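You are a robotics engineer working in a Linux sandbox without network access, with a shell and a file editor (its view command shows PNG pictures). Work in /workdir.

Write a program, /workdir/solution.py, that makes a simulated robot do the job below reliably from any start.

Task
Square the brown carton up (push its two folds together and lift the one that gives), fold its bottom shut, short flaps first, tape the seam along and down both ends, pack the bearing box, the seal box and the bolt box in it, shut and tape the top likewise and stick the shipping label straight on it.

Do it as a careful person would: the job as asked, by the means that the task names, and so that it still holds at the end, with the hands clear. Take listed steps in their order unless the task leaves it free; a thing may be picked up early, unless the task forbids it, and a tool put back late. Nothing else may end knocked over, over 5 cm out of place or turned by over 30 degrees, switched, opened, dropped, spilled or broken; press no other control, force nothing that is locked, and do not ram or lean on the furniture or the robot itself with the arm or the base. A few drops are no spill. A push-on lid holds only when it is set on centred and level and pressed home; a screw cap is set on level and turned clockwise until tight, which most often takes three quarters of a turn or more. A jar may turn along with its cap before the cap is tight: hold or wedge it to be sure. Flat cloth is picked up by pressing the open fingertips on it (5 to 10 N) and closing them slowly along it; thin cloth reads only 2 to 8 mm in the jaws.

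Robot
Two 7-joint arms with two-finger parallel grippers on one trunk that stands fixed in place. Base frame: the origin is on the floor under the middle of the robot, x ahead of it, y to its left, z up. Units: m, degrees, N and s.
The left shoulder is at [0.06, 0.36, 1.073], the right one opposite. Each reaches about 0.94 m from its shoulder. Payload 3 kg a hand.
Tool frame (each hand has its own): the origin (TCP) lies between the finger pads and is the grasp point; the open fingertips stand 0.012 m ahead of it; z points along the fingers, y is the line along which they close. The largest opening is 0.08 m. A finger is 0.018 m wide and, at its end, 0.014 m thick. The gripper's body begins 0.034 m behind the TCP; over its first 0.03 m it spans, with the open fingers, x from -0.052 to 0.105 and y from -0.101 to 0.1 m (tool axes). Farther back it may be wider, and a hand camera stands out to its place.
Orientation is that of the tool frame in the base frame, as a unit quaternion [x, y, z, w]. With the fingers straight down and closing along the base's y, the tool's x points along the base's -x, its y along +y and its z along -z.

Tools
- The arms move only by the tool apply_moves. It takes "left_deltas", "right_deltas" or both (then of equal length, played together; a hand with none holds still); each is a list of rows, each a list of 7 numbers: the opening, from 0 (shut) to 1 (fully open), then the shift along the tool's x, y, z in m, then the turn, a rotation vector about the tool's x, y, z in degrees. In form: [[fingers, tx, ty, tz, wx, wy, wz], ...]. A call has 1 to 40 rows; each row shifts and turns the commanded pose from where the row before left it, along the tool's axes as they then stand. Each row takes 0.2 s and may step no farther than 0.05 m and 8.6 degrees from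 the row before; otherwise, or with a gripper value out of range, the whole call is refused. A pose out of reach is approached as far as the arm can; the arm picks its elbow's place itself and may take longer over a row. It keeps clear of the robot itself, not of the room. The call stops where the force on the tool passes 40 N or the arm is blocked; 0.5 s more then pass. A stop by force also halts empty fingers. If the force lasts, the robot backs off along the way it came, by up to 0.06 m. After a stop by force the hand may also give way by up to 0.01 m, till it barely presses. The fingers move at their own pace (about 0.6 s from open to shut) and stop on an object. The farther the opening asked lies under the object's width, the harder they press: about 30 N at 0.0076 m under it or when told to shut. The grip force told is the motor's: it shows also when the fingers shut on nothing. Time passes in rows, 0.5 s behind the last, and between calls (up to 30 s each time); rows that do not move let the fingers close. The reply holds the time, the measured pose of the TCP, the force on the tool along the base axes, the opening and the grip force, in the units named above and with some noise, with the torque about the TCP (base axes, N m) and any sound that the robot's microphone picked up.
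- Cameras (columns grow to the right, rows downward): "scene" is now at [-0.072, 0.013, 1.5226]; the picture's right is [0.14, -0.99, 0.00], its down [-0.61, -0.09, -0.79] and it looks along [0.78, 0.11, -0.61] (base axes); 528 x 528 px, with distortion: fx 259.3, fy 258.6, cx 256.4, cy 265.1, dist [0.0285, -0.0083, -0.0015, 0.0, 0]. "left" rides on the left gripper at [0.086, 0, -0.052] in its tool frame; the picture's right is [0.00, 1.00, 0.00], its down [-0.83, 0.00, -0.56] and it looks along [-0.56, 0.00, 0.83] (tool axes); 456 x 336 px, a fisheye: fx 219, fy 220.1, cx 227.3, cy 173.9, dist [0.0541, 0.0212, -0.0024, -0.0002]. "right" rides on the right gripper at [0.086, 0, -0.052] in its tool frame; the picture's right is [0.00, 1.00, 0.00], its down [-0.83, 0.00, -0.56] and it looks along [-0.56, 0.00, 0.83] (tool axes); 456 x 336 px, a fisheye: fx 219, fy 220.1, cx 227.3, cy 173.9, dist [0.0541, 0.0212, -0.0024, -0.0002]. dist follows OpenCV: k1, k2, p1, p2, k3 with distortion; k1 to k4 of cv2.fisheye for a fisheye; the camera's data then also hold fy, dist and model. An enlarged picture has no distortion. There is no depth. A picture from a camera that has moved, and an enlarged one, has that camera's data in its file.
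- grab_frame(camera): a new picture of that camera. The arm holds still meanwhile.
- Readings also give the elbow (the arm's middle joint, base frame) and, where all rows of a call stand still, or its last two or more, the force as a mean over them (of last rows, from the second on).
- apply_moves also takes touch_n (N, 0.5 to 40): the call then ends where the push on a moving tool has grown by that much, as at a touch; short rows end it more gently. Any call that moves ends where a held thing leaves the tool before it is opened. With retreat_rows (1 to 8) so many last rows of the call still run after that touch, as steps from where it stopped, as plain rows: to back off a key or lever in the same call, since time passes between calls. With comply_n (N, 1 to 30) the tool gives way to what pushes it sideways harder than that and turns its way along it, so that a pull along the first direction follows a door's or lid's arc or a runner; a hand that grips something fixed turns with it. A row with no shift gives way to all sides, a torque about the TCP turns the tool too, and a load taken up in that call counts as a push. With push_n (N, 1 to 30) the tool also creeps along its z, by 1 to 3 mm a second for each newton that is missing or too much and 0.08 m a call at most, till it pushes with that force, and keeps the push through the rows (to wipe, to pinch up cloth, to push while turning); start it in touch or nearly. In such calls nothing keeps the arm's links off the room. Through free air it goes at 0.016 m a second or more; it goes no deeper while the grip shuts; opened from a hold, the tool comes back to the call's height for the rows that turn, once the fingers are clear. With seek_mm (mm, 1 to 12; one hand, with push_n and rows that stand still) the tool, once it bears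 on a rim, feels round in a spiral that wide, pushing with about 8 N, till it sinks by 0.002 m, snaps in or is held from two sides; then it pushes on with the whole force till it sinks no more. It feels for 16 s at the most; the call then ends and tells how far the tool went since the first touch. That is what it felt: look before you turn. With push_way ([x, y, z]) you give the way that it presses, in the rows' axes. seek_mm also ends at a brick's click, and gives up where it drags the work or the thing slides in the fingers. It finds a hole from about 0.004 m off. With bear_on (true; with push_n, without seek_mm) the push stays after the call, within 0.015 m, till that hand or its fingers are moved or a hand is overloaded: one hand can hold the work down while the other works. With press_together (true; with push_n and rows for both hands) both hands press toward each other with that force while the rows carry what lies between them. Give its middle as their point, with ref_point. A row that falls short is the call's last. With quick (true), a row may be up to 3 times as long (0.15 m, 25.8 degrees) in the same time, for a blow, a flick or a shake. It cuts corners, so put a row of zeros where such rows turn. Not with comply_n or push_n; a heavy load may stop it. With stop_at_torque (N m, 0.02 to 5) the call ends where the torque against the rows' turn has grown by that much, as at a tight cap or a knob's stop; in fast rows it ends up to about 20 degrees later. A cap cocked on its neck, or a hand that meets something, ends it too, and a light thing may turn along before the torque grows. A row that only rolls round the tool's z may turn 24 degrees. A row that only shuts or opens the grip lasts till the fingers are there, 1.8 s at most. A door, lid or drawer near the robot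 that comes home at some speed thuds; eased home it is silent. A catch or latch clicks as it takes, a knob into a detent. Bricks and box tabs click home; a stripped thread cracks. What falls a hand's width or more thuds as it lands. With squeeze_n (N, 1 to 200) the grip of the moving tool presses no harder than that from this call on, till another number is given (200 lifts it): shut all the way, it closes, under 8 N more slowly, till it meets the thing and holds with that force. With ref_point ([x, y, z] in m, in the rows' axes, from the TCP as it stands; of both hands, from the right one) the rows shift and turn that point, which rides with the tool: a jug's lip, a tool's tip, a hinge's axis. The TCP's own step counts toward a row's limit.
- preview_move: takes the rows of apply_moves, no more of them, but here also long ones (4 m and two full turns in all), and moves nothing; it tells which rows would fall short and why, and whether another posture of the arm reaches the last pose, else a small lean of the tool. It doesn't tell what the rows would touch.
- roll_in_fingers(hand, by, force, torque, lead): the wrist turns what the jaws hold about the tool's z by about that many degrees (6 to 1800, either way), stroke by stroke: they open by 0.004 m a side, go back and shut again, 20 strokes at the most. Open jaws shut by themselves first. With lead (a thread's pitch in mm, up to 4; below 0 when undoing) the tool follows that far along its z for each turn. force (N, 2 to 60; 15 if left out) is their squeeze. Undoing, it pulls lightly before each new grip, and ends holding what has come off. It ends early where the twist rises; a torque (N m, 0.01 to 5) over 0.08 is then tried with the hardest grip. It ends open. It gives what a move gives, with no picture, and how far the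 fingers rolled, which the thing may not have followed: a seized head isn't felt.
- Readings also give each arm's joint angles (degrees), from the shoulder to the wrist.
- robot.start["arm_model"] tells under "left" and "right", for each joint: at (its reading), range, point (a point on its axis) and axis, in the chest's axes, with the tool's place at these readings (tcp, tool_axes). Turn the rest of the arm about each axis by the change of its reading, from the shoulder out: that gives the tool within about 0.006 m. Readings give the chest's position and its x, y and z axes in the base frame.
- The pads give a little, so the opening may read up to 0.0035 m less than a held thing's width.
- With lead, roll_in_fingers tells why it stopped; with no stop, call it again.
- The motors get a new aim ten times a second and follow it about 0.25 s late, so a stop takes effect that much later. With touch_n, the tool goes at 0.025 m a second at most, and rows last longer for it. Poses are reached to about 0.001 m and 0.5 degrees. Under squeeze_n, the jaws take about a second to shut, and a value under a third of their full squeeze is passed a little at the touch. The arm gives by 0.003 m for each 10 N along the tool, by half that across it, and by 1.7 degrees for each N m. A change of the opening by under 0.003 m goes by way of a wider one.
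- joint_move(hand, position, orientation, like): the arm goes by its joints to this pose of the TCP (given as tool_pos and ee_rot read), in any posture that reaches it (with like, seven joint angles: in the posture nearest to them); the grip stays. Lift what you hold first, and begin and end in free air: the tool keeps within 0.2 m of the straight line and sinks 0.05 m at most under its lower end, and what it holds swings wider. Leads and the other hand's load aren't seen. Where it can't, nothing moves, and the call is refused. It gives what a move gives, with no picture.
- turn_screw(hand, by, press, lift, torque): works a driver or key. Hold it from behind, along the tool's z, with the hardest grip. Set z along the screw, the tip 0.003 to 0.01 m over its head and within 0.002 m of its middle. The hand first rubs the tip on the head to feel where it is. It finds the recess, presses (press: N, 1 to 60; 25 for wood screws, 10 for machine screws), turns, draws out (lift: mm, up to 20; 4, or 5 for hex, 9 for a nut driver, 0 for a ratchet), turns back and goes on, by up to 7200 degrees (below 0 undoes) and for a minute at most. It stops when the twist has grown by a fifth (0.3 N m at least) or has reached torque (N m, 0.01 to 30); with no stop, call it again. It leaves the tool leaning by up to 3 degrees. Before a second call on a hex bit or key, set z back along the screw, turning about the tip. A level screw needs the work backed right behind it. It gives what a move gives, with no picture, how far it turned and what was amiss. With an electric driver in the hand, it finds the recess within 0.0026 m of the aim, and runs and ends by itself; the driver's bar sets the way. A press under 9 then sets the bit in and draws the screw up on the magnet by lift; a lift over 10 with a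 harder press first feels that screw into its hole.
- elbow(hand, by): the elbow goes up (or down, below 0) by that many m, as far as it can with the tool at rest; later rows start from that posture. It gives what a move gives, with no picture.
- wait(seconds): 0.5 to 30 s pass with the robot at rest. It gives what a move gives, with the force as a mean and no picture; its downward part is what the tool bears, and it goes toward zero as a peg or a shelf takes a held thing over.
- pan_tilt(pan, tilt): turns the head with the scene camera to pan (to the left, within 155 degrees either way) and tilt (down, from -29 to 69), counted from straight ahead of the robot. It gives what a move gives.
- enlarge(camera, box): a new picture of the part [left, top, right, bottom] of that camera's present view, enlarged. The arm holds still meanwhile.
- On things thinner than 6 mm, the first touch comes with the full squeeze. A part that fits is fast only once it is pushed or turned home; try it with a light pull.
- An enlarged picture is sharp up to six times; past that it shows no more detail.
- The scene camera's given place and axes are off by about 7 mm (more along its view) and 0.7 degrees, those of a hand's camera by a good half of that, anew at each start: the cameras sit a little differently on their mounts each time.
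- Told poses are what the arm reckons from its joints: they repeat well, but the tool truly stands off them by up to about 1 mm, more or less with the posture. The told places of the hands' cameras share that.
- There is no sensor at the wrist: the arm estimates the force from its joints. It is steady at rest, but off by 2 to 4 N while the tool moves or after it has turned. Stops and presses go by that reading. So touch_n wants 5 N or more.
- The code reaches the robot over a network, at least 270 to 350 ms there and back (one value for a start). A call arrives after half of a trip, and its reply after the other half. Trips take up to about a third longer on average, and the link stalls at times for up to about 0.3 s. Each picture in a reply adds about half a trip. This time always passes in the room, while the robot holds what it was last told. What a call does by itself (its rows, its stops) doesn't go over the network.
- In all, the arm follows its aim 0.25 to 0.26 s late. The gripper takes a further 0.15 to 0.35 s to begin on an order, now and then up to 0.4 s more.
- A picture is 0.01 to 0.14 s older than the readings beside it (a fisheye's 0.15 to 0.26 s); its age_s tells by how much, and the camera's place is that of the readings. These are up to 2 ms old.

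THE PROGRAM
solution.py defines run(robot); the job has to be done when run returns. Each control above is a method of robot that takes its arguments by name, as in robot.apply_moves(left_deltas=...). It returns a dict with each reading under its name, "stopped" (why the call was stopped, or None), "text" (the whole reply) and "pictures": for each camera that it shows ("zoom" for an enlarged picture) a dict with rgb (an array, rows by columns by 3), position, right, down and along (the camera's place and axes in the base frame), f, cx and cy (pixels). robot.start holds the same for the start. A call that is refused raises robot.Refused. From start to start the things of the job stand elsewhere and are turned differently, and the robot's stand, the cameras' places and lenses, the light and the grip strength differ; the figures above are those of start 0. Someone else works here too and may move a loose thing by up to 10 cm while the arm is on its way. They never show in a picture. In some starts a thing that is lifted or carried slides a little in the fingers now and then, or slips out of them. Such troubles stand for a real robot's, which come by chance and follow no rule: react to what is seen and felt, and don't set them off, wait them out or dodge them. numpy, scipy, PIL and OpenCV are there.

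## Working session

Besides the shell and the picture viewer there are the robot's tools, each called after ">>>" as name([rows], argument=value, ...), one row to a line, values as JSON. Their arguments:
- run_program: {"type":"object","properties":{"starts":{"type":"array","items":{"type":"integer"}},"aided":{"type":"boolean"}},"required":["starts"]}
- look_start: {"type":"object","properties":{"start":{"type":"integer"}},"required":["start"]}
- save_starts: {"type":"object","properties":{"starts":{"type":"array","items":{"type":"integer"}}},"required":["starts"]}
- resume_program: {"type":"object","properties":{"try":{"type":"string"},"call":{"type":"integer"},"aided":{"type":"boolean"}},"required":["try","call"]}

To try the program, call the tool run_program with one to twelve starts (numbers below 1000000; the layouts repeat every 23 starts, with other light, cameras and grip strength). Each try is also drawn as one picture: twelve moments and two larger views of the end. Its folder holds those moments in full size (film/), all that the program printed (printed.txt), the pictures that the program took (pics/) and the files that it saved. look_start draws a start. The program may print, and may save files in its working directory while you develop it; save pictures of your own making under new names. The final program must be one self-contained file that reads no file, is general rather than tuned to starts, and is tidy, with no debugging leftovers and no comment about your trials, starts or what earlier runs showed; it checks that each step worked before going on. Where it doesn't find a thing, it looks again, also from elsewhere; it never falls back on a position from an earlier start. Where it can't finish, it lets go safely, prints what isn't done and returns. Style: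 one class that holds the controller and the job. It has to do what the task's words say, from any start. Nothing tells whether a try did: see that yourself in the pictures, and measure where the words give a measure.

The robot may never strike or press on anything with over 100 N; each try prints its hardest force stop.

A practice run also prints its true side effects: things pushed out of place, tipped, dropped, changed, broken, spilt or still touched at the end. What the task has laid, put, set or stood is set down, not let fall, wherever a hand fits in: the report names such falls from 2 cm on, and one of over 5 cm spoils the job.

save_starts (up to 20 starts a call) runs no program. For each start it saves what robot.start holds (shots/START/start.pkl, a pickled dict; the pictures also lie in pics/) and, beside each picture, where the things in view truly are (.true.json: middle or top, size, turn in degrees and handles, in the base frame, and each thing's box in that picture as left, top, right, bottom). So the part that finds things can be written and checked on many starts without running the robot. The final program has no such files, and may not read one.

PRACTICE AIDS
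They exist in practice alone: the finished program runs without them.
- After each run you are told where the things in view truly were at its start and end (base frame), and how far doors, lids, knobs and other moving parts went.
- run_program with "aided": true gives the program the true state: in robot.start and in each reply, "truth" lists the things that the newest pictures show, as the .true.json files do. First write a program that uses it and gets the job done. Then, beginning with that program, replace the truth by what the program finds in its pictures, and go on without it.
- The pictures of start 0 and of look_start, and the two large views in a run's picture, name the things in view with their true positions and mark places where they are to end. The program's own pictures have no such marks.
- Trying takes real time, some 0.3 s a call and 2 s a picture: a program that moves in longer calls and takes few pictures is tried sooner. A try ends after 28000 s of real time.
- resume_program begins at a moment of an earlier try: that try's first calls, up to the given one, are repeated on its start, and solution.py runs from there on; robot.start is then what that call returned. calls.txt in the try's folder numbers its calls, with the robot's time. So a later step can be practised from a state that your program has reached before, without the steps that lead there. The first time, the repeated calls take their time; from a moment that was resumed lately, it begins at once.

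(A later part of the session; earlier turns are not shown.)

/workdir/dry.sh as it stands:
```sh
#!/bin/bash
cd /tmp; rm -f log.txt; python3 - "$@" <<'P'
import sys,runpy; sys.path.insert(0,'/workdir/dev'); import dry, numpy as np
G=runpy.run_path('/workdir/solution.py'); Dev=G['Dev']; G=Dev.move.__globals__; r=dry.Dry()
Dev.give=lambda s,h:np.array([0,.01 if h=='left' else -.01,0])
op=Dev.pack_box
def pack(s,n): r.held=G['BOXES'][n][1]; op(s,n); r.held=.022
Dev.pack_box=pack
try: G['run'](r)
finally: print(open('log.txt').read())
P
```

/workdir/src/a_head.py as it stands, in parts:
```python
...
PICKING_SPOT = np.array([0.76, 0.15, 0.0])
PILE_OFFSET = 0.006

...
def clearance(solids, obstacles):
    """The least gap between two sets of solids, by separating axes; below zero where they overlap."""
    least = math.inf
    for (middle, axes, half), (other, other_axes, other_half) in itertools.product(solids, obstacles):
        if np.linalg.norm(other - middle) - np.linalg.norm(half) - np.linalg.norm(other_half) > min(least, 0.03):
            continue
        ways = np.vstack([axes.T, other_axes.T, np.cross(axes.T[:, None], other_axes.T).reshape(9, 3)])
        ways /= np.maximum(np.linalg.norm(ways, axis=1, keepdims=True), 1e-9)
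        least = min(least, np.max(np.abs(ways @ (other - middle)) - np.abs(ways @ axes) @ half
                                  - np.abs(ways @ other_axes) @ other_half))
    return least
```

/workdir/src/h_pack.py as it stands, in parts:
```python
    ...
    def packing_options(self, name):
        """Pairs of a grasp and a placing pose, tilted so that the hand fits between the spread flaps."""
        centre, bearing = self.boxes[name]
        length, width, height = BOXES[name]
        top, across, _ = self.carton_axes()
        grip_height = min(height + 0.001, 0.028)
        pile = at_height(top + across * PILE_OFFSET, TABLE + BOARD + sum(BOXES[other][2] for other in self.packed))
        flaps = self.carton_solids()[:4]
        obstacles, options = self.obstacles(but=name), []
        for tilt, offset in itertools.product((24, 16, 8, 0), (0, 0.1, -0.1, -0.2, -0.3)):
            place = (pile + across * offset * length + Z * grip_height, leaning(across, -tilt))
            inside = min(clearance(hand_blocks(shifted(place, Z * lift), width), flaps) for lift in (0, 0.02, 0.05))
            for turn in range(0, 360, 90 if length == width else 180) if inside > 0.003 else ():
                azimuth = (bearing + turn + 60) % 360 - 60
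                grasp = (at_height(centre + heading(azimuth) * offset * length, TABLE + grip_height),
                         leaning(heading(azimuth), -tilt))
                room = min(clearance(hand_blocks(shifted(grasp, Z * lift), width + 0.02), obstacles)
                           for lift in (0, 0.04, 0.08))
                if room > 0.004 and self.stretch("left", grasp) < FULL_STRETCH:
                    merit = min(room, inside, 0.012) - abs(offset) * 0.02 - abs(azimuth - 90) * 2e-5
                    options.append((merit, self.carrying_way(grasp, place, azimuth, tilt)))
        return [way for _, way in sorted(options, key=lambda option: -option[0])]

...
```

```bash
cd /workdir; python3 - <<'P'
s=open('src/a_head.py').read()
s=s.replace("""        ways /= np.maximum(np.linalg.norm(ways, axis=1, keepdims=True), 1e-9)
""","""        lengths = np.linalg.norm(ways, axis=1)
        ways = ways[lengths > 0.01] / lengths[lengths > 0.01, None]
""").replace("PILE_OFFSET = 0.006","PILE_OFFSET = 0.008")
open('src/a_head.py','w').write(s)
s=open('src/h_pack.py').read()
s=s.replace("itertools.product((24, 16, 8, 0), (0, 0.1, -0.1, -0.2, -0.3))","itertools.product((26, 16, 8), (0.12, 0, -0.12, -0.24))").replace("if inside > 0.003 else","if inside > -0.003 else")
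open('src/h_pack.py','w').write(s)
P
./build.py && ./dry.sh | cut -c1-165 | head -60
```

```text
== 0 bringing the carton to the work spot t=0
== 1 opening the carton t=1.5
== 2 squaring its corners t=24.499999999999954
== 3 standing it bottom up t=36.99999999999996
== 4 folding the short bottom flaps t=49.30000000000006
== 5 folding the long bottom flaps t=61.000000000000185
fold_long_flap:558   marg L56(j2) R48(j4) q4 81/118 q6 60/26 ely 0.27 gap -8 err 0 | [12,43,25,81,-20,60,-73] [10,18,14,118,36,26,-72] hh 3
fold_long_flap:560   marg L57(j2) R56(j4) q4 74/118 q6 64/26 ely 0.33 gap -13 err 0 | [-5,42,38,79,6,66,-93] [10,18,14,118,36,26,-72] hh 81
fold_long_flap:562   marg L56(j2) R53(j4) q4 79/121 q6 58/20 ely 0.33 gap 0 err 0 | [8,43,31,81,-5,58,-81] [-2,21,27,121,62,20,-100] hh 8
fold_long_flap:563   marg L56(j2) R45(j4) q4 81/122 q6 58/21 ely 0.28 gap 3 err 0 | [8,43,31,81,-5,58,-81] [-7,6,25,129,60,31,-97] hh 90
== 6 taping the bottom t=101.30000000000062
    plan right [-31  29  34  97 -18  60  -1] margin 15 cpu 0.3
tape_seam:654        marg L56(j6) R18(j7) q4 117/58 q6 23/35 ely 0.27 gap 169 err 0 | [19,23,17,117,-26,23,31] [-23,74,54,58,55,44,101] hh inf
tape_seam:655        marg L56(j6) R18(j7) q4 117/61 q6 23/41 ely 0.27 gap 197 err 0 | [19,23,17,117,-26,23,31] [-27,68,57,68,58,41,101] hh inf
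tape_seam:656        marg L56(j6) R20(j7) q4 117/69 q6 23/13 ely 0.27 gap 32 err 0 | [19,23,17,117,-26,23,31] [-52,62,89,113,84,13,30] hh 17
tape_seam:658        marg L48(j2) R37(j2) q4 70/113 q6 26/13 ely 0.40 gap 15 err 0 | [-13,51,49,81,-1,61,-92] [-52,62,89,113,84,13,30] hh 149
tape_seam:662        marg L46(j2) R14(j5) q4 83/135 q6 57/27 ely 0.36 gap 139 err 0 | [-11,53,48,83,-2,57,-92] [-38,27,75,146,146,55,-69] hh inf
tape_seam:664        marg L46(j2) R16(j5) q4 83/142 q6 57/45 ely 0.36 gap 132 err 0 | [-11,53,48,83,-2,57,-92] [-53,30,92,146,148,46,-49] hh inf
tape_seam:665        marg L46(j2) R11(j5) q4 83/131 q6 57/20 ely 0.36 gap 161 err 0 | [-11,53,48,83,-2,57,-92] [-66,41,109,131,138,20,-39] hh inf
== 7 turning the carton upright t=188.2999999999983
== 8 spreading the top flaps t=224.69999999999703
== 9 packing the bearing box t=235.5999999999967
    plan left [  5  15   3 114 -32  58 -66] margin 25 cpu 0.2
== 10 packing the seal box t=259.799999999996
park:384             marg L38(j4) R41(j4) q4 44/133 q6 100/59 ely 0.17 gap 163 err 0 | [35,54,12,44,-28,100,-48] [-3,-15,-1,133,8,59,-68] hh inf
    plan left [ 11  20   7 106 -31  65 -59] margin 25 cpu 0.2
== 11 packing the bolt box t=282.19999999999504
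park:384             marg L38(j4) R41(j4) q4 44/133 q6 101/59 ely 0.17 gap 162 err 0 | [35,54,12,44,-29,101,-48] [-3,-15,-1,133,8,59,-68] hh inf
    plan left [  13   58    1   57   -1   35 -180] margin 22 cpu 0.1
drag_box:754         marg L24(j2) R41(j4) q4 47/133 q6 27/59 ely 0.29 gap 499 err 0 | [13,75,1,47,-1,27,-180] [-3,-15,-1,133,8,59,-68] hh inf
drag_box:755         marg L21(j2) R41(j4) q4 45/133 q6 27/59 ely 0.29 gap 489 err 0 | [14,65,1,59,-1,57,-179] [-3,-15,-1,133,8,59,-68] hh inf
    plan left [ 28  57 -19  46   0  82 -77] margin 25 cpu 0.2
pack_box:778         marg L26(j2) R41(j4) q4 47/133 q6 65/59 ely 0.24 gap 439 err 0 | [27,73,-17,47,2,65,-73] [-3,-15,-1,133,8,59,-68] hh inf
pack_box:779         marg L26(j2) R41(j4) q4 47/133 q6 65/59 ely 0.24 gap 448 err 0 | [27,73,-17,47,2,65,-73] [-3,-15,-1,133,8,59,-68] hh inf
pack_box:782         marg L33(j2) R41(j4) q4 45/133 q6 68/59 ely 0.24 gap 186 err 0 | [48,47,-17,62,-1,81,-55] [-3,-15,-1,133,8,59,-68] hh inf
== 12 raising the top flaps t=315.5999999999936
== 13 folding the short top flaps t=322.5999999999933
== 14 folding the long top flaps t=345.7999999999923
fold_long_flap:558   marg L50(j2) R48(j4) q4 81/117 q6 54/19 ely 0.26 gap -8 err 0 | [14,49,23,81,-22,54,-72] [11,27,15,117,43,19,-81] hh 3
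fold_long_flap:560   marg L52(j2) R52(j6) q4 79/117 q6 57/19 ely 0.34 gap -13 err 0 | [-6,47,39,82,3,59,-94] [11,27,15,117,43,19,-81] hh 81
fold_long_flap:562   marg L49(j2) R44(j6) q4 82/119 q6 52/11 ely 0.34 gap 0 err 0 | [8,49,30,83,-7,52,-81] [-8,33,35,119,66,11,-110] hh 8
fold_long_flap:563   marg L50(j2) R45(j4) q4 83/120 q6 52/13 ely 0.28 gap 3 err 0 | [8,49,30,83,-7,52,-81] [-15,16,34,129,65,22,-107] hh 90
== 15 taping the top t=386.0999999999905
    plan right [-24  27  26  97 -13  59  -4] margin 19 cpu 0.2
tape_seam:654        marg L49(j6) R19(j2) q4 116/51 q6 16/41 ely 0.25 gap 197 err 0 | [23,32,12,116,-32,16,37] [-18,80,47,51,60,49,97] hh inf
tape_seam:655        marg L49(j6) R20(j2) q4 116/54 q6 16/45 ely 0.25 gap 198 err 0 | [23,32,12,116,-32,16,37] [-23,72,50,64,64,45,94] hh inf
tape_seam:658        marg L34(j2) R41(j2) q4 74/113 q6 18/24 ely 0.44 gap 15 err 0 | [-19,65,58,82,-18,57,-86] [-48,58,77,113,94,24,21] hh 149
tape_seam:662        marg L32(j2) R19(j5) q4 82/136 q6 54/36 ely 0.38 gap 139 err 0 | [-16,67,56,82,-19,54,-86] [-28,42,60,143,141,57,-80] hh inf
tape_seam:665        marg L32(j2) R14(j5) q4 82/135 q6 54/29 ely 0.38 gap 173 err 0 | [-16,67,56,82,-19,54,-86] [-61,40,98,135,137,29,-43] hh inf
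== 16 end t=472.8999999999862
```

```bash
cd /workdir; ls; wc -l src/*.py; cat src/a_head.py
```

```text
__pycache__
build.py
dev
dry.sh
dryrun.sh
last.sh
lg.sh
mk.sh
mont.py
pics
runs
shots
solution.py
src
start0
summ.py
  205 src/a_head.py
   62 src/b_arm.py
  129 src/d_ctrl.py
    0 src/e_see.py
  197 src/f_carton.py
   75 src/g_tape.py
  122 src/h_pack.py
    0 src/i_label.py
   20 src/j_job.py
  112 src/z_dev.py
  922 total
"""Set up, tape, pack, shut and label a carton with a two-armed robot.

Lengths are in metres and angles in degrees, in the robot's base frame.  A pose is a pair of
a position and a matrix whose columns are the tool's axes.  The carton's `bearing` is the
direction across its seam: 0 when the seam runs from left to right, 90 when it runs ahead.
"""
import itertools
import math

import cv2
import numpy as np
from scipy.optimize import least_squares
from scipy.spatial.transform import Rotation

X, Y, Z = np.eye(3)
HANDS = ("left", "right")

# The bench: its height, how far left the arms may go, and where the carton is worked on.
TABLE = 0.74
LEFT_LIMIT = 0.50
FULL_STRETCH = 0.712
WORK_SPOT = np.array([0.66, -0.06, 0.0])
TAPING_BEARING = 65.0

# The carton, measured between its folds, and the height of its upper long flaps' hinges.
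LENGTH, WIDTH, HEIGHT, FLAP, BOARD = 0.21, 0.15, 0.101, 0.075, 0.0036
SHORT_FLAP_DROP = 0.004
RIM_BOTTOM_UP, RIM_UPRIGHT = 0.9165, 0.8435

# What is packed, from the bottom of the pile up: length, width and height.
BOXES = {"bearing box": (0.056, 0.056, 0.024), "seal box": (0.052, 0.052, 0.020), "bolt box": (0.085, 0.045, 0.034)}
PICKING_SPOT = np.array([0.76, 0.15, 0.0])
PILE_OFFSET = 0.008

# The label and its feeder, in axes at the label's middle: x from its free end to the feeder's back.
LABEL_LENGTH, LABEL_WIDTH, LABEL_HEIGHT = 0.114, 0.076, 0.815
FEEDER_OFFSET, FEEDER_SIZE = 0.026, (0.118, 0.120, 0.075)

# The hand: fingertip ahead of the tool point, half a finger's width, a pad's thickness.
TIP, HALF_FINGER, PAD, SPAN = 0.012, 0.009, 0.014, 0.08

# The tape gun, in axes at its grasp point: x to its nose, z up as it lies on the table.
ROLLER, ROLLER_RADIUS = np.array([0.175, -0.033, 0.0]), 0.012

# Arm postures that keep the joints off their stops and the arms apart through each step.
POSTURES = {
    "park": ((10, 0, 10, 115, 0, 65, -45), (5, 0, 10, 115, 0, 65, -45)),
    "flat": ((8, 16, 13, 93, -4, 72, -67), (-5, 10, 15, 101, -3, 70, -78)),
    "tip": ((60, 7, -40, 118, 80, 35, -143), (91, 26, -93, 122, 91, 65, -151)),
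    "short": ((13, 13, 3, 103, 45, 61, -6), (10, 10, -8, 105, 40, 68, -12)),
    "slide": (None, (10, 10, 15, 102, 0, 70, -100)),
    "long": ((14, 37, 28, 64, -16, 83, -76), (10, 10, 10, 119, 20, 35, -62)),
    "hold": ((14, 9, 24, 109, -11, 44, 19), None),
    "turn": ((48, 39, -46, 84, 78, 82, -137), (85, 16, -72, 134, 95, 36, -133)),
    "spread": ((21, 26, 7, 97, 13, 51, -71), (10, 22, 10, 105, 4, 49, -70)),
}


# ---------------------------------------------------------------------------- geometry

def vec(*values):
    return np.array(values, float)


def unit(vector):
    return vector / np.linalg.norm(vector)


def sin(degrees):
    return math.sin(math.radians(degrees))


def cos(degrees):
    return math.cos(math.radians(degrees))


def heading(degrees):
    return vec(cos(degrees), sin(degrees), 0)


def rotation(axis, degrees):
    return Rotation.from_rotvec(unit(axis) * math.radians(degrees)).as_matrix()


def wrap(degrees, period=360.0):
    return (degrees + period / 2) % period - period / 2


def at_height(point, height):
    return vec(point[0], point[1], height)


def shifted(pose, shift):
    return pose[0] + shift, pose[1]


def lifted(pose, height):
    return at_height(pose[0], height), pose[1]


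def leaning(side, lean=0.0, up=Z):
    """Tool axes with the fingers against `up`, the camera toward `side` and the wrist leaning there."""
    z = -(side * sin(lean) + up * cos(lean))
    x = side * cos(lean) - up * sin(lean)
    return np.column_stack([x, np.cross(z, x), z])


def fingertips(point, axes, offset=0.0):
    """The pose that has the fingers' end faces on `point`, `offset` along tool x from their middle."""
    return point - axes @ vec(offset, 0, TIP), axes


def steps_between(start, goal, step, turn):
    angle = math.degrees(Rotation.from_matrix(start[1].T @ goal[1]).magnitude())
    return max(1, math.ceil(max(np.linalg.norm(goal[0] - start[0]) / step, angle / turn) - 1e-6))


def interpolate(start, goal, count):
    twist = Rotation.from_matrix(start[1].T @ goal[1]).as_rotvec()
    return [(start[0] + (goal[0] - start[0]) * k, start[1] @ Rotation.from_rotvec(twist * k).as_matrix())
            for k in np.arange(1, count + 1) / count]


def densify(way, step=0.03, turn=8.0):
    path = way[:1]
    for start, goal in zip(way, way[1:]):
        path += interpolate(start, goal, steps_between(start, goal, step, turn))
    return path


def flap_axes(outward, fold):
    """The direction from a flap's hinge to its edge, and its outer normal; it stands at fold 0."""
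    return Z * cos(fold) - outward * sin(fold), outward * cos(fold) + Z * sin(fold)


def on_flap_edge(hinge, outward, fold, lean, press):
    """The fingers' end faces bearing down on a flap's edge, which pins the carton to the table."""
    along, normal = flap_axes(outward, fold)
    return fingertips(hinge + along * (FLAP - press) + normal * BOARD, leaning(outward, lean))


def on_flap_face(hinge, outward, fold, radius, axes, gap=0.0):
    """The shut fingertips against a flap's outer face, `radius` from its hinge."""
    along, normal = flap_axes(outward, fold)
    reach = HALF_FINGER * abs(axes[:, 0] @ normal) + PAD * abs(axes[:, 1] @ normal)
    return fingertips(hinge + along * radius + normal * (BOARD + gap + reach), axes)


def clamp(centre, across, half, pitch):
    """Both hands on opposite walls, `half` from the centre, the wrists pitched toward the robot."""
    up = Z * cos(pitch) + np.cross(Z, across) * sin(pitch)
    return [fingertips(centre + side * half, leaning(side, 45, up), -HALF_FINGER) for side in (across, -across)]


def fold_pinch(middle, bearing, angle, press=None):
    """Both hands on the two outer folds of the carton while it is opened to `angle`.

    It rests on its lowest fold.  At first only the left fold is lifted, then the hands level out.
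    """
    level = math.degrees(math.atan2(LENGTH * sin(angle), WIDTH + LENGTH * cos(angle)))
    roll = level * np.interp(angle, [12, 45], [0, 1])
    if press is None:
        press = np.interp(angle, [6, 12, 25, 45], [0.016, 0.011, 0.007, 0.003])
    side = heading(bearing + 90)
    left = (side * cos(angle - roll) + Z * sin(angle - roll)) * LENGTH
    right = (Z * sin(roll) - side * cos(roll)) * WIDTH
    lowest = at_height(middle - (left + right) / 2, TABLE + BOARD + np.interp(angle, [12, 45], [0, 0.004]))
    outside = unit(left - right) * (BOARD * sin(angle / 2) - 0.0005 - press)
    contact = vec(-HALF_FINGER, 0, np.interp(angle, [5, 30], [0.0045, 0]))
    poses = []
    for fold, axes in ((left + outside, leaning(side, np.interp(angle, [40, 110], [0, 25]))),
                       (right - outside, leaning(-side, np.interp(angle, [60, 110], [0, 10])))):
        point = lowest + fold - axes @ contact
        poses.append((at_height(point, max(point[2], TABLE + TIP + 0.001)), axes))
    return poses


def block(centre, bearing, size):
    """An upright solid standing on the table: its middle, its axes and its half sizes."""
    return at_height(centre, TABLE + size[2] / 2), rotation(Z, bearing), np.array(size) / 2


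def hand_blocks(pose, opening):
    """The solids of a hand: body, rear boss, camera, its bracket, the wrist and the fingers."""
    parts = [((0, 0, -0.067), (0.019, 0.1, 0.033)), ((-0.04, 0, -0.064), (0.012, 0.017, 0.018)),
             ((0.091, 0, -0.0675), (0.017, 0.012, 0.0165)), ((0.05, 0, -0.085), (0.03, 0.012, 0.012)),
             ((0, 0, -0.135), (0.044, 0.044, 0.03))]
    for side in (1, -1):
        parts += [((0, side * (opening + PAD) / 2, -0.004), (HALF_FINGER, PAD / 2, 0.016)),
                  ((0, side * (opening / 2 + 0.011), -0.027), (HALF_FINGER, 0.011, 0.007))]
    return [(pose[0] + pose[1] @ middle, pose[1], np.array(half)) for middle, half in parts]


def clearance(solids, obstacles):
    """The least gap between two sets of solids, by separating axes; below zero where they overlap."""
    least = math.inf
    for (middle, axes, half), (other, other_axes, other_half) in itertools.product(solids, obstacles):
        if np.linalg.norm(other - middle) - np.linalg.norm(half) - np.linalg.norm(other_half) > min(least, 0.03):
            continue
        ways = np.vstack([axes.T, other_axes.T, np.cross(axes.T[:, None], other_axes.T).reshape(9, 3)])
        lengths = np.linalg.norm(ways, axis=1)
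        ways = ways[lengths > 0.01] / lengths[lengths > 0.01, None]
        least = min(least, np.max(np.abs(ways @ (other - middle)) - np.abs(ways @ axes) @ half
                                  - np.abs(ways @ other_axes) @ other_half))
    return least
```

```bash
cd /workdir; cat src/b_arm.py src/d_ctrl.py
```

```text
# ---------------------------------------------------------------------------- arm kinematics

def arm_places(model, joints):
    """Tool position, tool axes, joint points and joint axes (chest frame) for many postures."""
    count = len(joints)
    turn, shift = np.tile(np.eye(3), (count, 1, 1)), np.zeros((count, 3))
    points, axes = np.empty((count, 7, 3)), np.empty((count, 7, 3))
    for i, (point, axis) in enumerate(zip(np.array(model["point"]), np.array(model["axis"]))):
        points[:, i], axes[:, i] = turn @ point + shift, turn @ axis
        step = Rotation.from_rotvec(np.outer(np.radians(joints[:, i] - model["at"][i]), unit(axis))).as_matrix()
        shift = shift + np.einsum("nij,nj->ni", turn, point - step @ point)
        turn = turn @ step
    return turn @ np.array(model["tcp"]) + shift, turn @ np.array(model["tool_axes"]).T, points, axes


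def follow(model, joints, pose, rounds):
    """Take many postures to a pose by least joint motion, as the robot does with its rows."""
    low, high = np.array(model["range"]).T
    for remaining in range(rounds, -1, -1):
        tool, tool_axes, points, axes = arm_places(model, joints)
        twist = Rotation.from_matrix(pose[1] @ tool_axes.transpose(0, 2, 1)).as_rotvec()
        error = np.hstack([pose[0] - tool, 0.3 * twist])
        miss = np.linalg.norm(error, axis=1)
        if not remaining:
            return joints, miss, points
        error *= np.minimum(1, 0.15 / np.maximum(miss, 1e-9))[:, None]
        jacobian = np.concatenate([np.cross(axes, tool[:, None] - points), 0.3 * axes], axis=2)
        pull = np.linalg.solve(jacobian.transpose(0, 2, 1) @ jacobian + 2e-4 * np.eye(6), error[..., None])
        joints = np.clip(joints + np.degrees((jacobian @ pull)[..., 0]), low, high)


def best_posture(model, path, present):
    """The posture from which an arm best follows a path (chest frame), and its margin in degrees."""
    low, high = np.array(model["range"]).T
    seeds = np.random.default_rng(0).uniform(np.maximum(low, [-100, -40, -120, 60, -150, -20, -200]),
                                             np.minimum(high, [100, 90, 120, 150, 150, 140, 110]), (200, 7))
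    joints, miss, _ = follow(model, seeds, path[0], 30)
    joints = joints[miss < 0.0005]
    if not len(joints):
        return None, -math.inf
    first = joints = joints[np.unique(np.round(joints / 12), axis=0, return_index=True)[1]]
    outward = np.sign(model["point"][0][1])

    def room(postures, points):
        elbow = points[:, 3]
        return np.minimum.reduce([np.minimum(postures - low, high - postures).min(axis=1), 2 * (postures[:, 3] - 33),
                                  700 * (LEFT_LIMIT - points[:, 3:, 1].max(axis=1)),
                                  400 * (outward * elbow[:, 1] - 0.08), 400 * (elbow[:, 2] + 0.08)])

    margin = np.full(len(first), 25.0)
    for share in np.linspace(0.2, 0.8, 4):
        passing = present + (first - present) * share
        margin = np.minimum(margin, room(passing, arm_places(model, passing)[2]) + 10)
    for pose in path:
        before = joints
        joints, miss, points = follow(model, joints, pose, 3)
        margin = np.minimum.reduce([margin, room(joints, points), 30 - 15000 * miss,
                                    55 - np.abs(joints - before).max(axis=1)])
    best = np.argmax(margin - 0.01 * np.linalg.norm(first - present, axis=1))
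    return first[best], margin[best]


class CartonJob:
    """The controller of the two arms and their cameras, and the job that is done with them."""

    def __init__(self, robot):
        self.robot = robot
        self.state = robot.start
        self.models = robot.start["arm_model"]
        self.aim = {hand: self.measured(hand) for hand in HANDS}
        self.jaws = {hand: 1.0 for hand in HANDS}
        self.parked = set()
        self.heard = []
        self.centre, self.bearing, self.rim = WORK_SPOT.copy(), 0.0, RIM_BOTTOM_UP
        self.shear = 90.0
        self.folds = np.zeros(4)
        self.gun_rest = None
        self.gun_hold = None
        self.boxes = {}
        self.packed = []
        self.label = None

    # ------------------------------------------------------------------------ motion

    def call(self, control, **arguments):
        """Use one of the robot's controls and keep its readings and the sounds that it heard."""
        try:
            reply = getattr(self.robot, control)(**arguments)
        except self.robot.Refused as refusal:
            raise RuntimeError(f"{control} was refused: {refusal}") from refusal
        if "left_tool_pos" in reply:
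            self.state = reply
        for line in reply["text"].splitlines():
            if line.startswith("heard:"):
                self.heard += [sound.strip() for sound in line[len("heard:"):].split(",")]
        return reply

    def measured(self, hand):
        return np.array(self.state[hand + "_tool_pos"]), Rotation.from_quat(self.state[hand + "_ee_rot"]).as_matrix()

    def opening(self, hand):
        return self.state[hand + "_opening"]

    def give(self, hand):
        """How far a hand is held off its aim by what it touches."""
        return self.measured(hand)[0] - self.aim[hand][0]

    def move(self, left=None, right=None, step=0.04, turn=8.0, jaws=None, **options):
        """Lead one hand or both, in step with each other, through a pose or a list of poses."""
        ways = {hand: way if isinstance(way, list) else [way] for hand, way in zip(HANDS, (left, right)) if way}
        paths = {hand: [self.aim[hand]] for hand in ways}
        for goals in zip(*ways.values()):
            count = max(steps_between(paths[hand][-1], goal, step, turn) for hand, goal in zip(ways, goals))
            for hand, goal in zip(ways, goals):
                paths[hand] += interpolate(paths[hand][-1], goal, count)
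        self.parked -= set(ways)
        if jaws is not None:
            self.jaws.update(dict.fromkeys(ways, jaws))
        for first in range(0, len(paths[next(iter(ways))]) - 1, 40):
            rows = {}
            for hand, path in paths.items():
                part = path[first:first + 41]
                rows[hand + "_deltas"] = [
                    [self.jaws[hand], *(axes.T @ (next_point - point)).tolist(),
                     *Rotation.from_matrix(axes.T @ next_axes).as_rotvec(degrees=True).tolist()]
                    for (point, axes), (next_point, next_axes) in zip(part, part[1:])]
                self.aim[hand] = part[-1]
            reply = self.call("apply_moves", **rows, **options)
            if reply["stopped"] or "out of reach" in reply["text"]:
                self.aim.update({hand: self.measured(hand) for hand in ways})
                raise RuntimeError(reply["stopped"] or "a pose was out of reach")

    def move_both(self, *pairs, **options):
        self.move([pair[0] for pair in pairs], [pair[1] for pair in pairs], **options)

    def grip(self, hand, jaws):
        self.jaws[hand] = jaws
        self.call("apply_moves", **{hand + "_deltas": [[jaws, 0, 0, 0, 0, 0, 0]]})
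        return self.opening(hand)

    def swing_to(self, hand, pose, posture):
        """Take a hand through free air to a pose, by its joints and into a posture near the given one."""
        self.parked.discard(hand)
        reply = self.call("joint_move", hand=hand, position=pose[0].tolist(),
                          orientation=Rotation.from_matrix(pose[1]).as_quat().tolist(),
                          like=[float(angle) for angle in posture])
        if reply["stopped"]:
            self.aim[hand] = self.measured(hand)
            raise RuntimeError(reply["stopped"])
        self.aim[hand] = pose

    def begin(self, step, left=None, right=None):
        """Bring the hands high above the first poses of a step, in the postures that suit it."""
        for hand, pose, posture in zip(HANDS, (left, right), POSTURES[step]):
            if pose:
                self.swing_to(hand, lifted(pose, self.rim + 0.19), posture)

    def plan(self, hand, way):
        """The posture in which to begin a way, and the joints' margin along it."""
        chest, axes = np.array(self.state["chest position"]), np.array(self.state["chest axes"])
        path = [(axes @ (point - chest), axes @ tool) for point, tool in densify(way)]
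        return best_posture(self.models[hand], path, np.array(self.state[hand + "_joint angles"]))

    def stretch(self, hand, pose):
        """How far from its shoulder the wrist of an arm would be at a pose."""
        shoulder = np.array(self.state["chest position"]) + self.models[hand]["point"][0]
        to_shoulder = shoulder - (pose[0] - pose[1][:, 2] * 0.207)
        along = to_shoulder @ pose[1][:, 2]
        return math.hypot(along, math.sqrt(to_shoulder @ to_shoulder - along ** 2) - 0.088)

    def park(self, *hands):
        """Raise the hands clear of the carton and take them to where their cameras overlook it."""
        hands = [hand for hand in hands or HANDS if hand not in self.parked]
        low = {hand: lifted(self.aim[hand], self.rim + 0.17) for hand in hands
               if self.aim[hand][0][2] < self.rim + 0.16}
        if low:
            self.move(**low)
        for hand in hands:
            side = heading(120 if hand == "left" else -120)
            self.swing_to(hand, (at_height(WORK_SPOT + side * 0.19, self.rim + 0.25), leaning(side, 8)),
                          POSTURES["park"][HANDS.index(hand)])
        wide = {hand: self.aim[hand] for hand in hands if self.jaws[hand] < 1}
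        if wide:
            self.move(**wide, jaws=1.0)
        self.parked.update(hands)

    def stand_aside(self, hand):
        """Take a parked hand out of the other arm's way."""
        self.move(**{hand: shifted(self.aim[hand], vec(-0.03, 0.15 if hand == "left" else -0.15, 0))})
```

```bash
cd /workdir; cat src/f_carton.py
```

```text
    # ------------------------------------------------------------------------ setting the carton up

    def carton_axes(self):
        """The middle of the carton's upper opening, and the directions across and along its seam."""
        return at_height(self.centre, self.rim), heading(self.bearing), heading(self.bearing + 90)

    def slide_flat_carton(self):
        """Slide the flat carton to the work spot under the fingertips, clear of the other things."""
        def pressing(centre, bearing, height):
            return [fingertips(at_height(centre + side * 0.085, height), leaning(side))
                    for side in (heading(bearing + 90), heading(bearing - 90))]

        for _ in range(4):
            self.find_flat_carton()
            centre, bearing = self.centre, self.bearing
            if np.linalg.norm(centre - WORK_SPOT) < 0.008 and abs(bearing) < 3:
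                return
            self.begin("flat", *pressing(centre, bearing, 0))
            self.move_both(pressing(centre, bearing, TABLE + 0.025), jaws=0.6)
            self.move_both(pressing(centre, bearing, TABLE + 0.005), step=0.005)
            self.move_both(*[pressing(centre + (WORK_SPOT - centre) * k, bearing * (1 - k), TABLE + 0.005)
                             for k in np.linspace(0, 1, 6)], step=0.008)
            self.move_both(pressing(WORK_SPOT, 0, TABLE + 0.02), step=0.01)
            self.centre, self.bearing = WORK_SPOT.copy(), 0.0
        raise RuntimeError("the flat carton does not slide to the work spot")

    def open_carton(self):
        """Push the two folds together, lift the one that gives, and bend the corners past square."""
        def pinch(angle, press=None):
            middle = self.centre - heading(self.bearing + 90) * np.interp(angle, [30, 120], [0, 0.026])
            return fold_pinch(middle, self.bearing, angle, press)

        self.begin("flat", *pinch(2, -0.008))
        self.move_both([shifted(pose, Z * 0.02) for pose in pinch(2, -0.008)], jaws=0.6)
        self.move_both(pinch(2, -0.008), pinch(2), step=0.004)
        self.move_both(*[pinch(angle) for angle in (*range(3, 12), *range(12, 133, 3))])
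        self.move_both(*[pinch(angle) for angle in range(129, 86, -3)])
        side = heading(self.bearing + 90)
        self.move_both([shifted(pose, side * away + Z * 0.03) for pose, away in zip(pinch(87), (0.03, -0.03))],
                       step=0.02)
        self.shear = 80.0

    def true_corners(self):
        """Draw the top of the lying carton sideways until its corners are right angles."""
        def on_top(shear, press):
            side = heading(self.bearing + 90)
            top = self.centre - side * (0.05 + WIDTH * cos(shear)) + Z * (TABLE + 2 * BOARD + WIDTH * sin(shear))
            return fingertips(top - Z * press, leaning(-side))

        for _ in range(4):
            self.find_lying_carton()
            if abs(self.shear - 90) < 3.5:
                return
            self.begin("flat", right=on_top(self.shear, 0))
            self.move(right=on_top(self.shear, -0.015), jaws=0.6)
            self.move(right=[on_top(shear, 0.004) for shear in np.linspace(self.shear, 90.5, 7)], step=0.005)
            self.move(right=on_top(90.5, -0.01), step=0.004)
            self.shear = 90.0
        raise RuntimeError("the carton's corners do not stay square")

    def tip(self, centre, across, half, pitches, clear, goal):
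        """Clamp the carton between the hands, lift it to `clear`, tip it and set it down at `goal`."""
        start, end = pitches
        held = half - 0.005
        self.move_both(clamp(centre, across, held, start), step=0.008)
        if (self.give("left") - self.give("right")) @ across < 0.004:
            raise RuntimeError("the carton is not between the hands")
        self.move_both(clamp(at_height(centre, clear), across, held, start),
                       *[clamp(at_height(centre + (goal - centre) * k, clear), unit(across + (Y - across) * k), held,
                               start + (end - start) * k) for k in np.linspace(0, 1, 14)],
                       clamp(goal + Z * 0.01, Y, held, end), step=0.02)
        self.move_both(clamp(goal, Y, held, end), step=0.004)
        self.move_both(clamp(goal, Y, half + 0.018, end), step=0.008)

    def stand_bottom_up(self):
        """Tip the lying carton onto its top flaps."""
        centre, across = at_height(self.centre, TABLE + BOARD + WIDTH / 2), heading(self.bearing + 90)
        half = LENGTH / 2 + BOARD
        self.begin("tip", *clamp(centre, across, half + 0.02, 35))
        self.move_both(clamp(centre, across, half + 0.02, 35), jaws=1.0)
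        self.tip(centre, across, half, (35, -55), 0.90, at_height(WORK_SPOT, RIM_BOTTOM_UP - HEIGHT / 2))
        self.centre, self.bearing, self.folds = WORK_SPOT.copy(), 0.0, np.zeros(4)

    def turn_upright(self):
        """Turn the carton over onto its taped bottom, by two quarter turns about its cross axis."""
        self.find_carton()
        half = WIDTH / 2 + BOARD
        centre = at_height(self.centre, RIM_BOTTOM_UP - HEIGHT / 2)
        spot, across = at_height(WORK_SPOT, centre[2]), heading(self.bearing)
        self.begin("turn", *clamp(centre, across, half + 0.03, 20))
        self.move_both(clamp(centre, across, half + 0.02, 20), jaws=0.8)
        self.move_both(*[clamp(centre + (spot - centre) * k + Z * min(0.008, 0.032 * k, 0.032 * (1 - k)),
                               heading(self.bearing + (90 - self.bearing) * k), half - 0.005, 20)
                         for k in np.linspace(0, 1, 9)], clamp(spot, Y, half + 0.018, 20), step=0.008)
        pitch = 20
        for clear, height in ((0.925, TABLE + BOARD + LENGTH / 2), (0.875, RIM_UPRIGHT - HEIGHT / 2 + 0.001)):
            self.move_both(*[clamp(spot, Y, half + 0.018, angle) for angle in np.linspace(pitch, -52, 12)])
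            self.tip(spot, Y, half, (-52, 38), clear, at_height(spot, height))
            spot, pitch = at_height(spot, height), 38
        self.centre, self.bearing, self.rim, self.folds = WORK_SPOT.copy(), 90.0, RIM_UPRIGHT, np.zeros(4)

    def turn_to(self, bearing):
        """Slide the standing carton round on the work spot by one of its long flaps."""
        def holding(centre, angle, lift):
            across = heading(angle)
            point = centre - across * (WIDTH + BOARD) / 2 + Z * (self.rim + FLAP - 0.015 + lift)
            return point, leaning(heading(angle - 90))

        for _ in range(4):
            self.find_carton()
            centre, start = self.centre, self.bearing
            if abs(start - bearing) < 5 and np.linalg.norm(centre - WORK_SPOT) < 0.015:
                return
            self.begin("slide", right=holding(centre, start, 0))
            self.move(right=holding(centre, start, 0), step=0.025, jaws=0.6)
            self.grip("right", 0.0)
            self.move(right=[holding(centre + (WORK_SPOT - centre) * k, start + (bearing - start) * k, 0.001)
                             for k in np.linspace(0, 1, 16)], step=0.01)
            self.grip("right", 0.5)
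            self.centre, self.bearing = WORK_SPOT.copy(), bearing
        raise RuntimeError("the carton does not slide round")

    # ------------------------------------------------------------------------ flaps

    def fold_short_flaps(self):
        """Fold both short flaps in at once, so that the pushes cancel, and a little too far."""
        def pushing(fold, gap=0.0):
            radius = np.interp(fold, [60, 110], [0.05, 0.036])
            return [on_flap_face(top + side * LENGTH / 2 - Z * SHORT_FLAP_DROP, side, fold, radius,
                                 leaning(-across, 0, Z * cos(40) + side * sin(40)), gap) for side in (along, -along)]

        self.turn_to(0.0)
        top, across, along = self.carton_axes()
        self.begin("short", *pushing(0, 0.025))
        self.move_both(pushing(0, 0.025), jaws=0.0)
        self.move_both(*[pushing(fold) for fold in (*range(0, 121, 5), *range(110, 29, -10))], pushing(30, 0.02))
        self.folds[2:] = 59

    def fold_long_flaps(self):
        """Fold the long flaps over the short ones, which the left hand holds down meanwhile."""
        def near(fold, press):
            return on_flap_edge(top - across * WIDTH / 2, -across, fold, 30, press)

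        def far(fold, press):
            return on_flap_edge(top + across * WIDTH / 2, across, fold, np.interp(fold, [50, 90], [30, 8]), press)

        def pinning(fold):
            return on_flap_face(top - across * WIDTH / 2, -across, fold, 0.04, leaning(-across, 40))

        def press(fold):
            return np.interp(fold, [0, 35, 65, 90], [0.003, 0.003, 0.005, 0.0])

        self.turn_to(TAPING_BEARING)
        top, across, _ = self.carton_axes()
        near_fold, far_fold = self.folds[:2]
        hold = (top + across * 0.047 + Z * 0.011, leaning(across))
        self.begin("long", hold, near(near_fold, 0))
        self.move(shifted(hold, Z * 0.05), near(near_fold, -0.01), jaws=1.0)
        self.move(left=hold, step=0.01)
        folds = np.linspace(near_fold, 60, 20)
        self.move([shifted(hold, -Z * np.interp(fold, [0, 30], [0, 0.006])) for fold in folds],
                  [near(fold, press(fold)) for fold in folds], step=0.005)
        self.move(left=[shifted(hold, Z * 0.1), far(far_fold, -0.028), far(far_fold, -0.008)])
        self.move(right=[near(70, press(70)), near(80, press(80)), pinning(84), pinning(92)], step=0.008)
        self.move(left=[far(fold, press(fold)) for fold in np.linspace(far_fold, 75, 20)], step=0.005)
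        self.move(right=[pinning(70), shifted(pinning(50), Z * 0.05 - across * 0.05)], step=0.02)
        self.move(left=[far(fold, press(fold)) for fold in (80, 85, 90, 92)], step=0.005)
        self.move(left=[far(fold, -0.005) for fold in (80, 65, 50, 35)], step=0.02)
        self.folds = vec(52, 52, 88, 88)

    def spread_long_flaps(self):
        """Bend both long flaps outward, to make room for a hand."""
        def inside(fold, lift=0.0):
            return [fingertips(top + side * WIDTH / 2 + flap_axes(side, fold)[0] * 0.055 + Z * lift,
                               leaning(side, 15), HALF_FINGER) for side in (across, -across)]

        self.find_carton()
        top, across, _ = self.carton_axes()
        self.begin("spread", *inside(12))
        self.move_both(inside(12), jaws=0.8)
        self.move_both(*[inside(fold) for fold in np.linspace(12, -80, 16)], step=0.01)
        self.move_both(inside(-50), inside(-20, 0.02), step=0.015)
        self.folds[:2] = -40

    def raise_long_flaps(self):
        """Push both long flaps back from outside until they stand upright again."""
        def outside(reach):
            return [fingertips(top + side * reach + Z * 0.048, leaning(side, 15), -HALF_FINGER)
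                    for side in (across, -across)]

        self.find_carton()
        top, across, _ = self.carton_axes()
        self.begin("spread", *outside(0.145))
        self.move_both(outside(0.145), jaws=0.8)
        self.move_both(outside(0.075), outside(0.11), step=0.01)
        self.folds[:2] = 0
```

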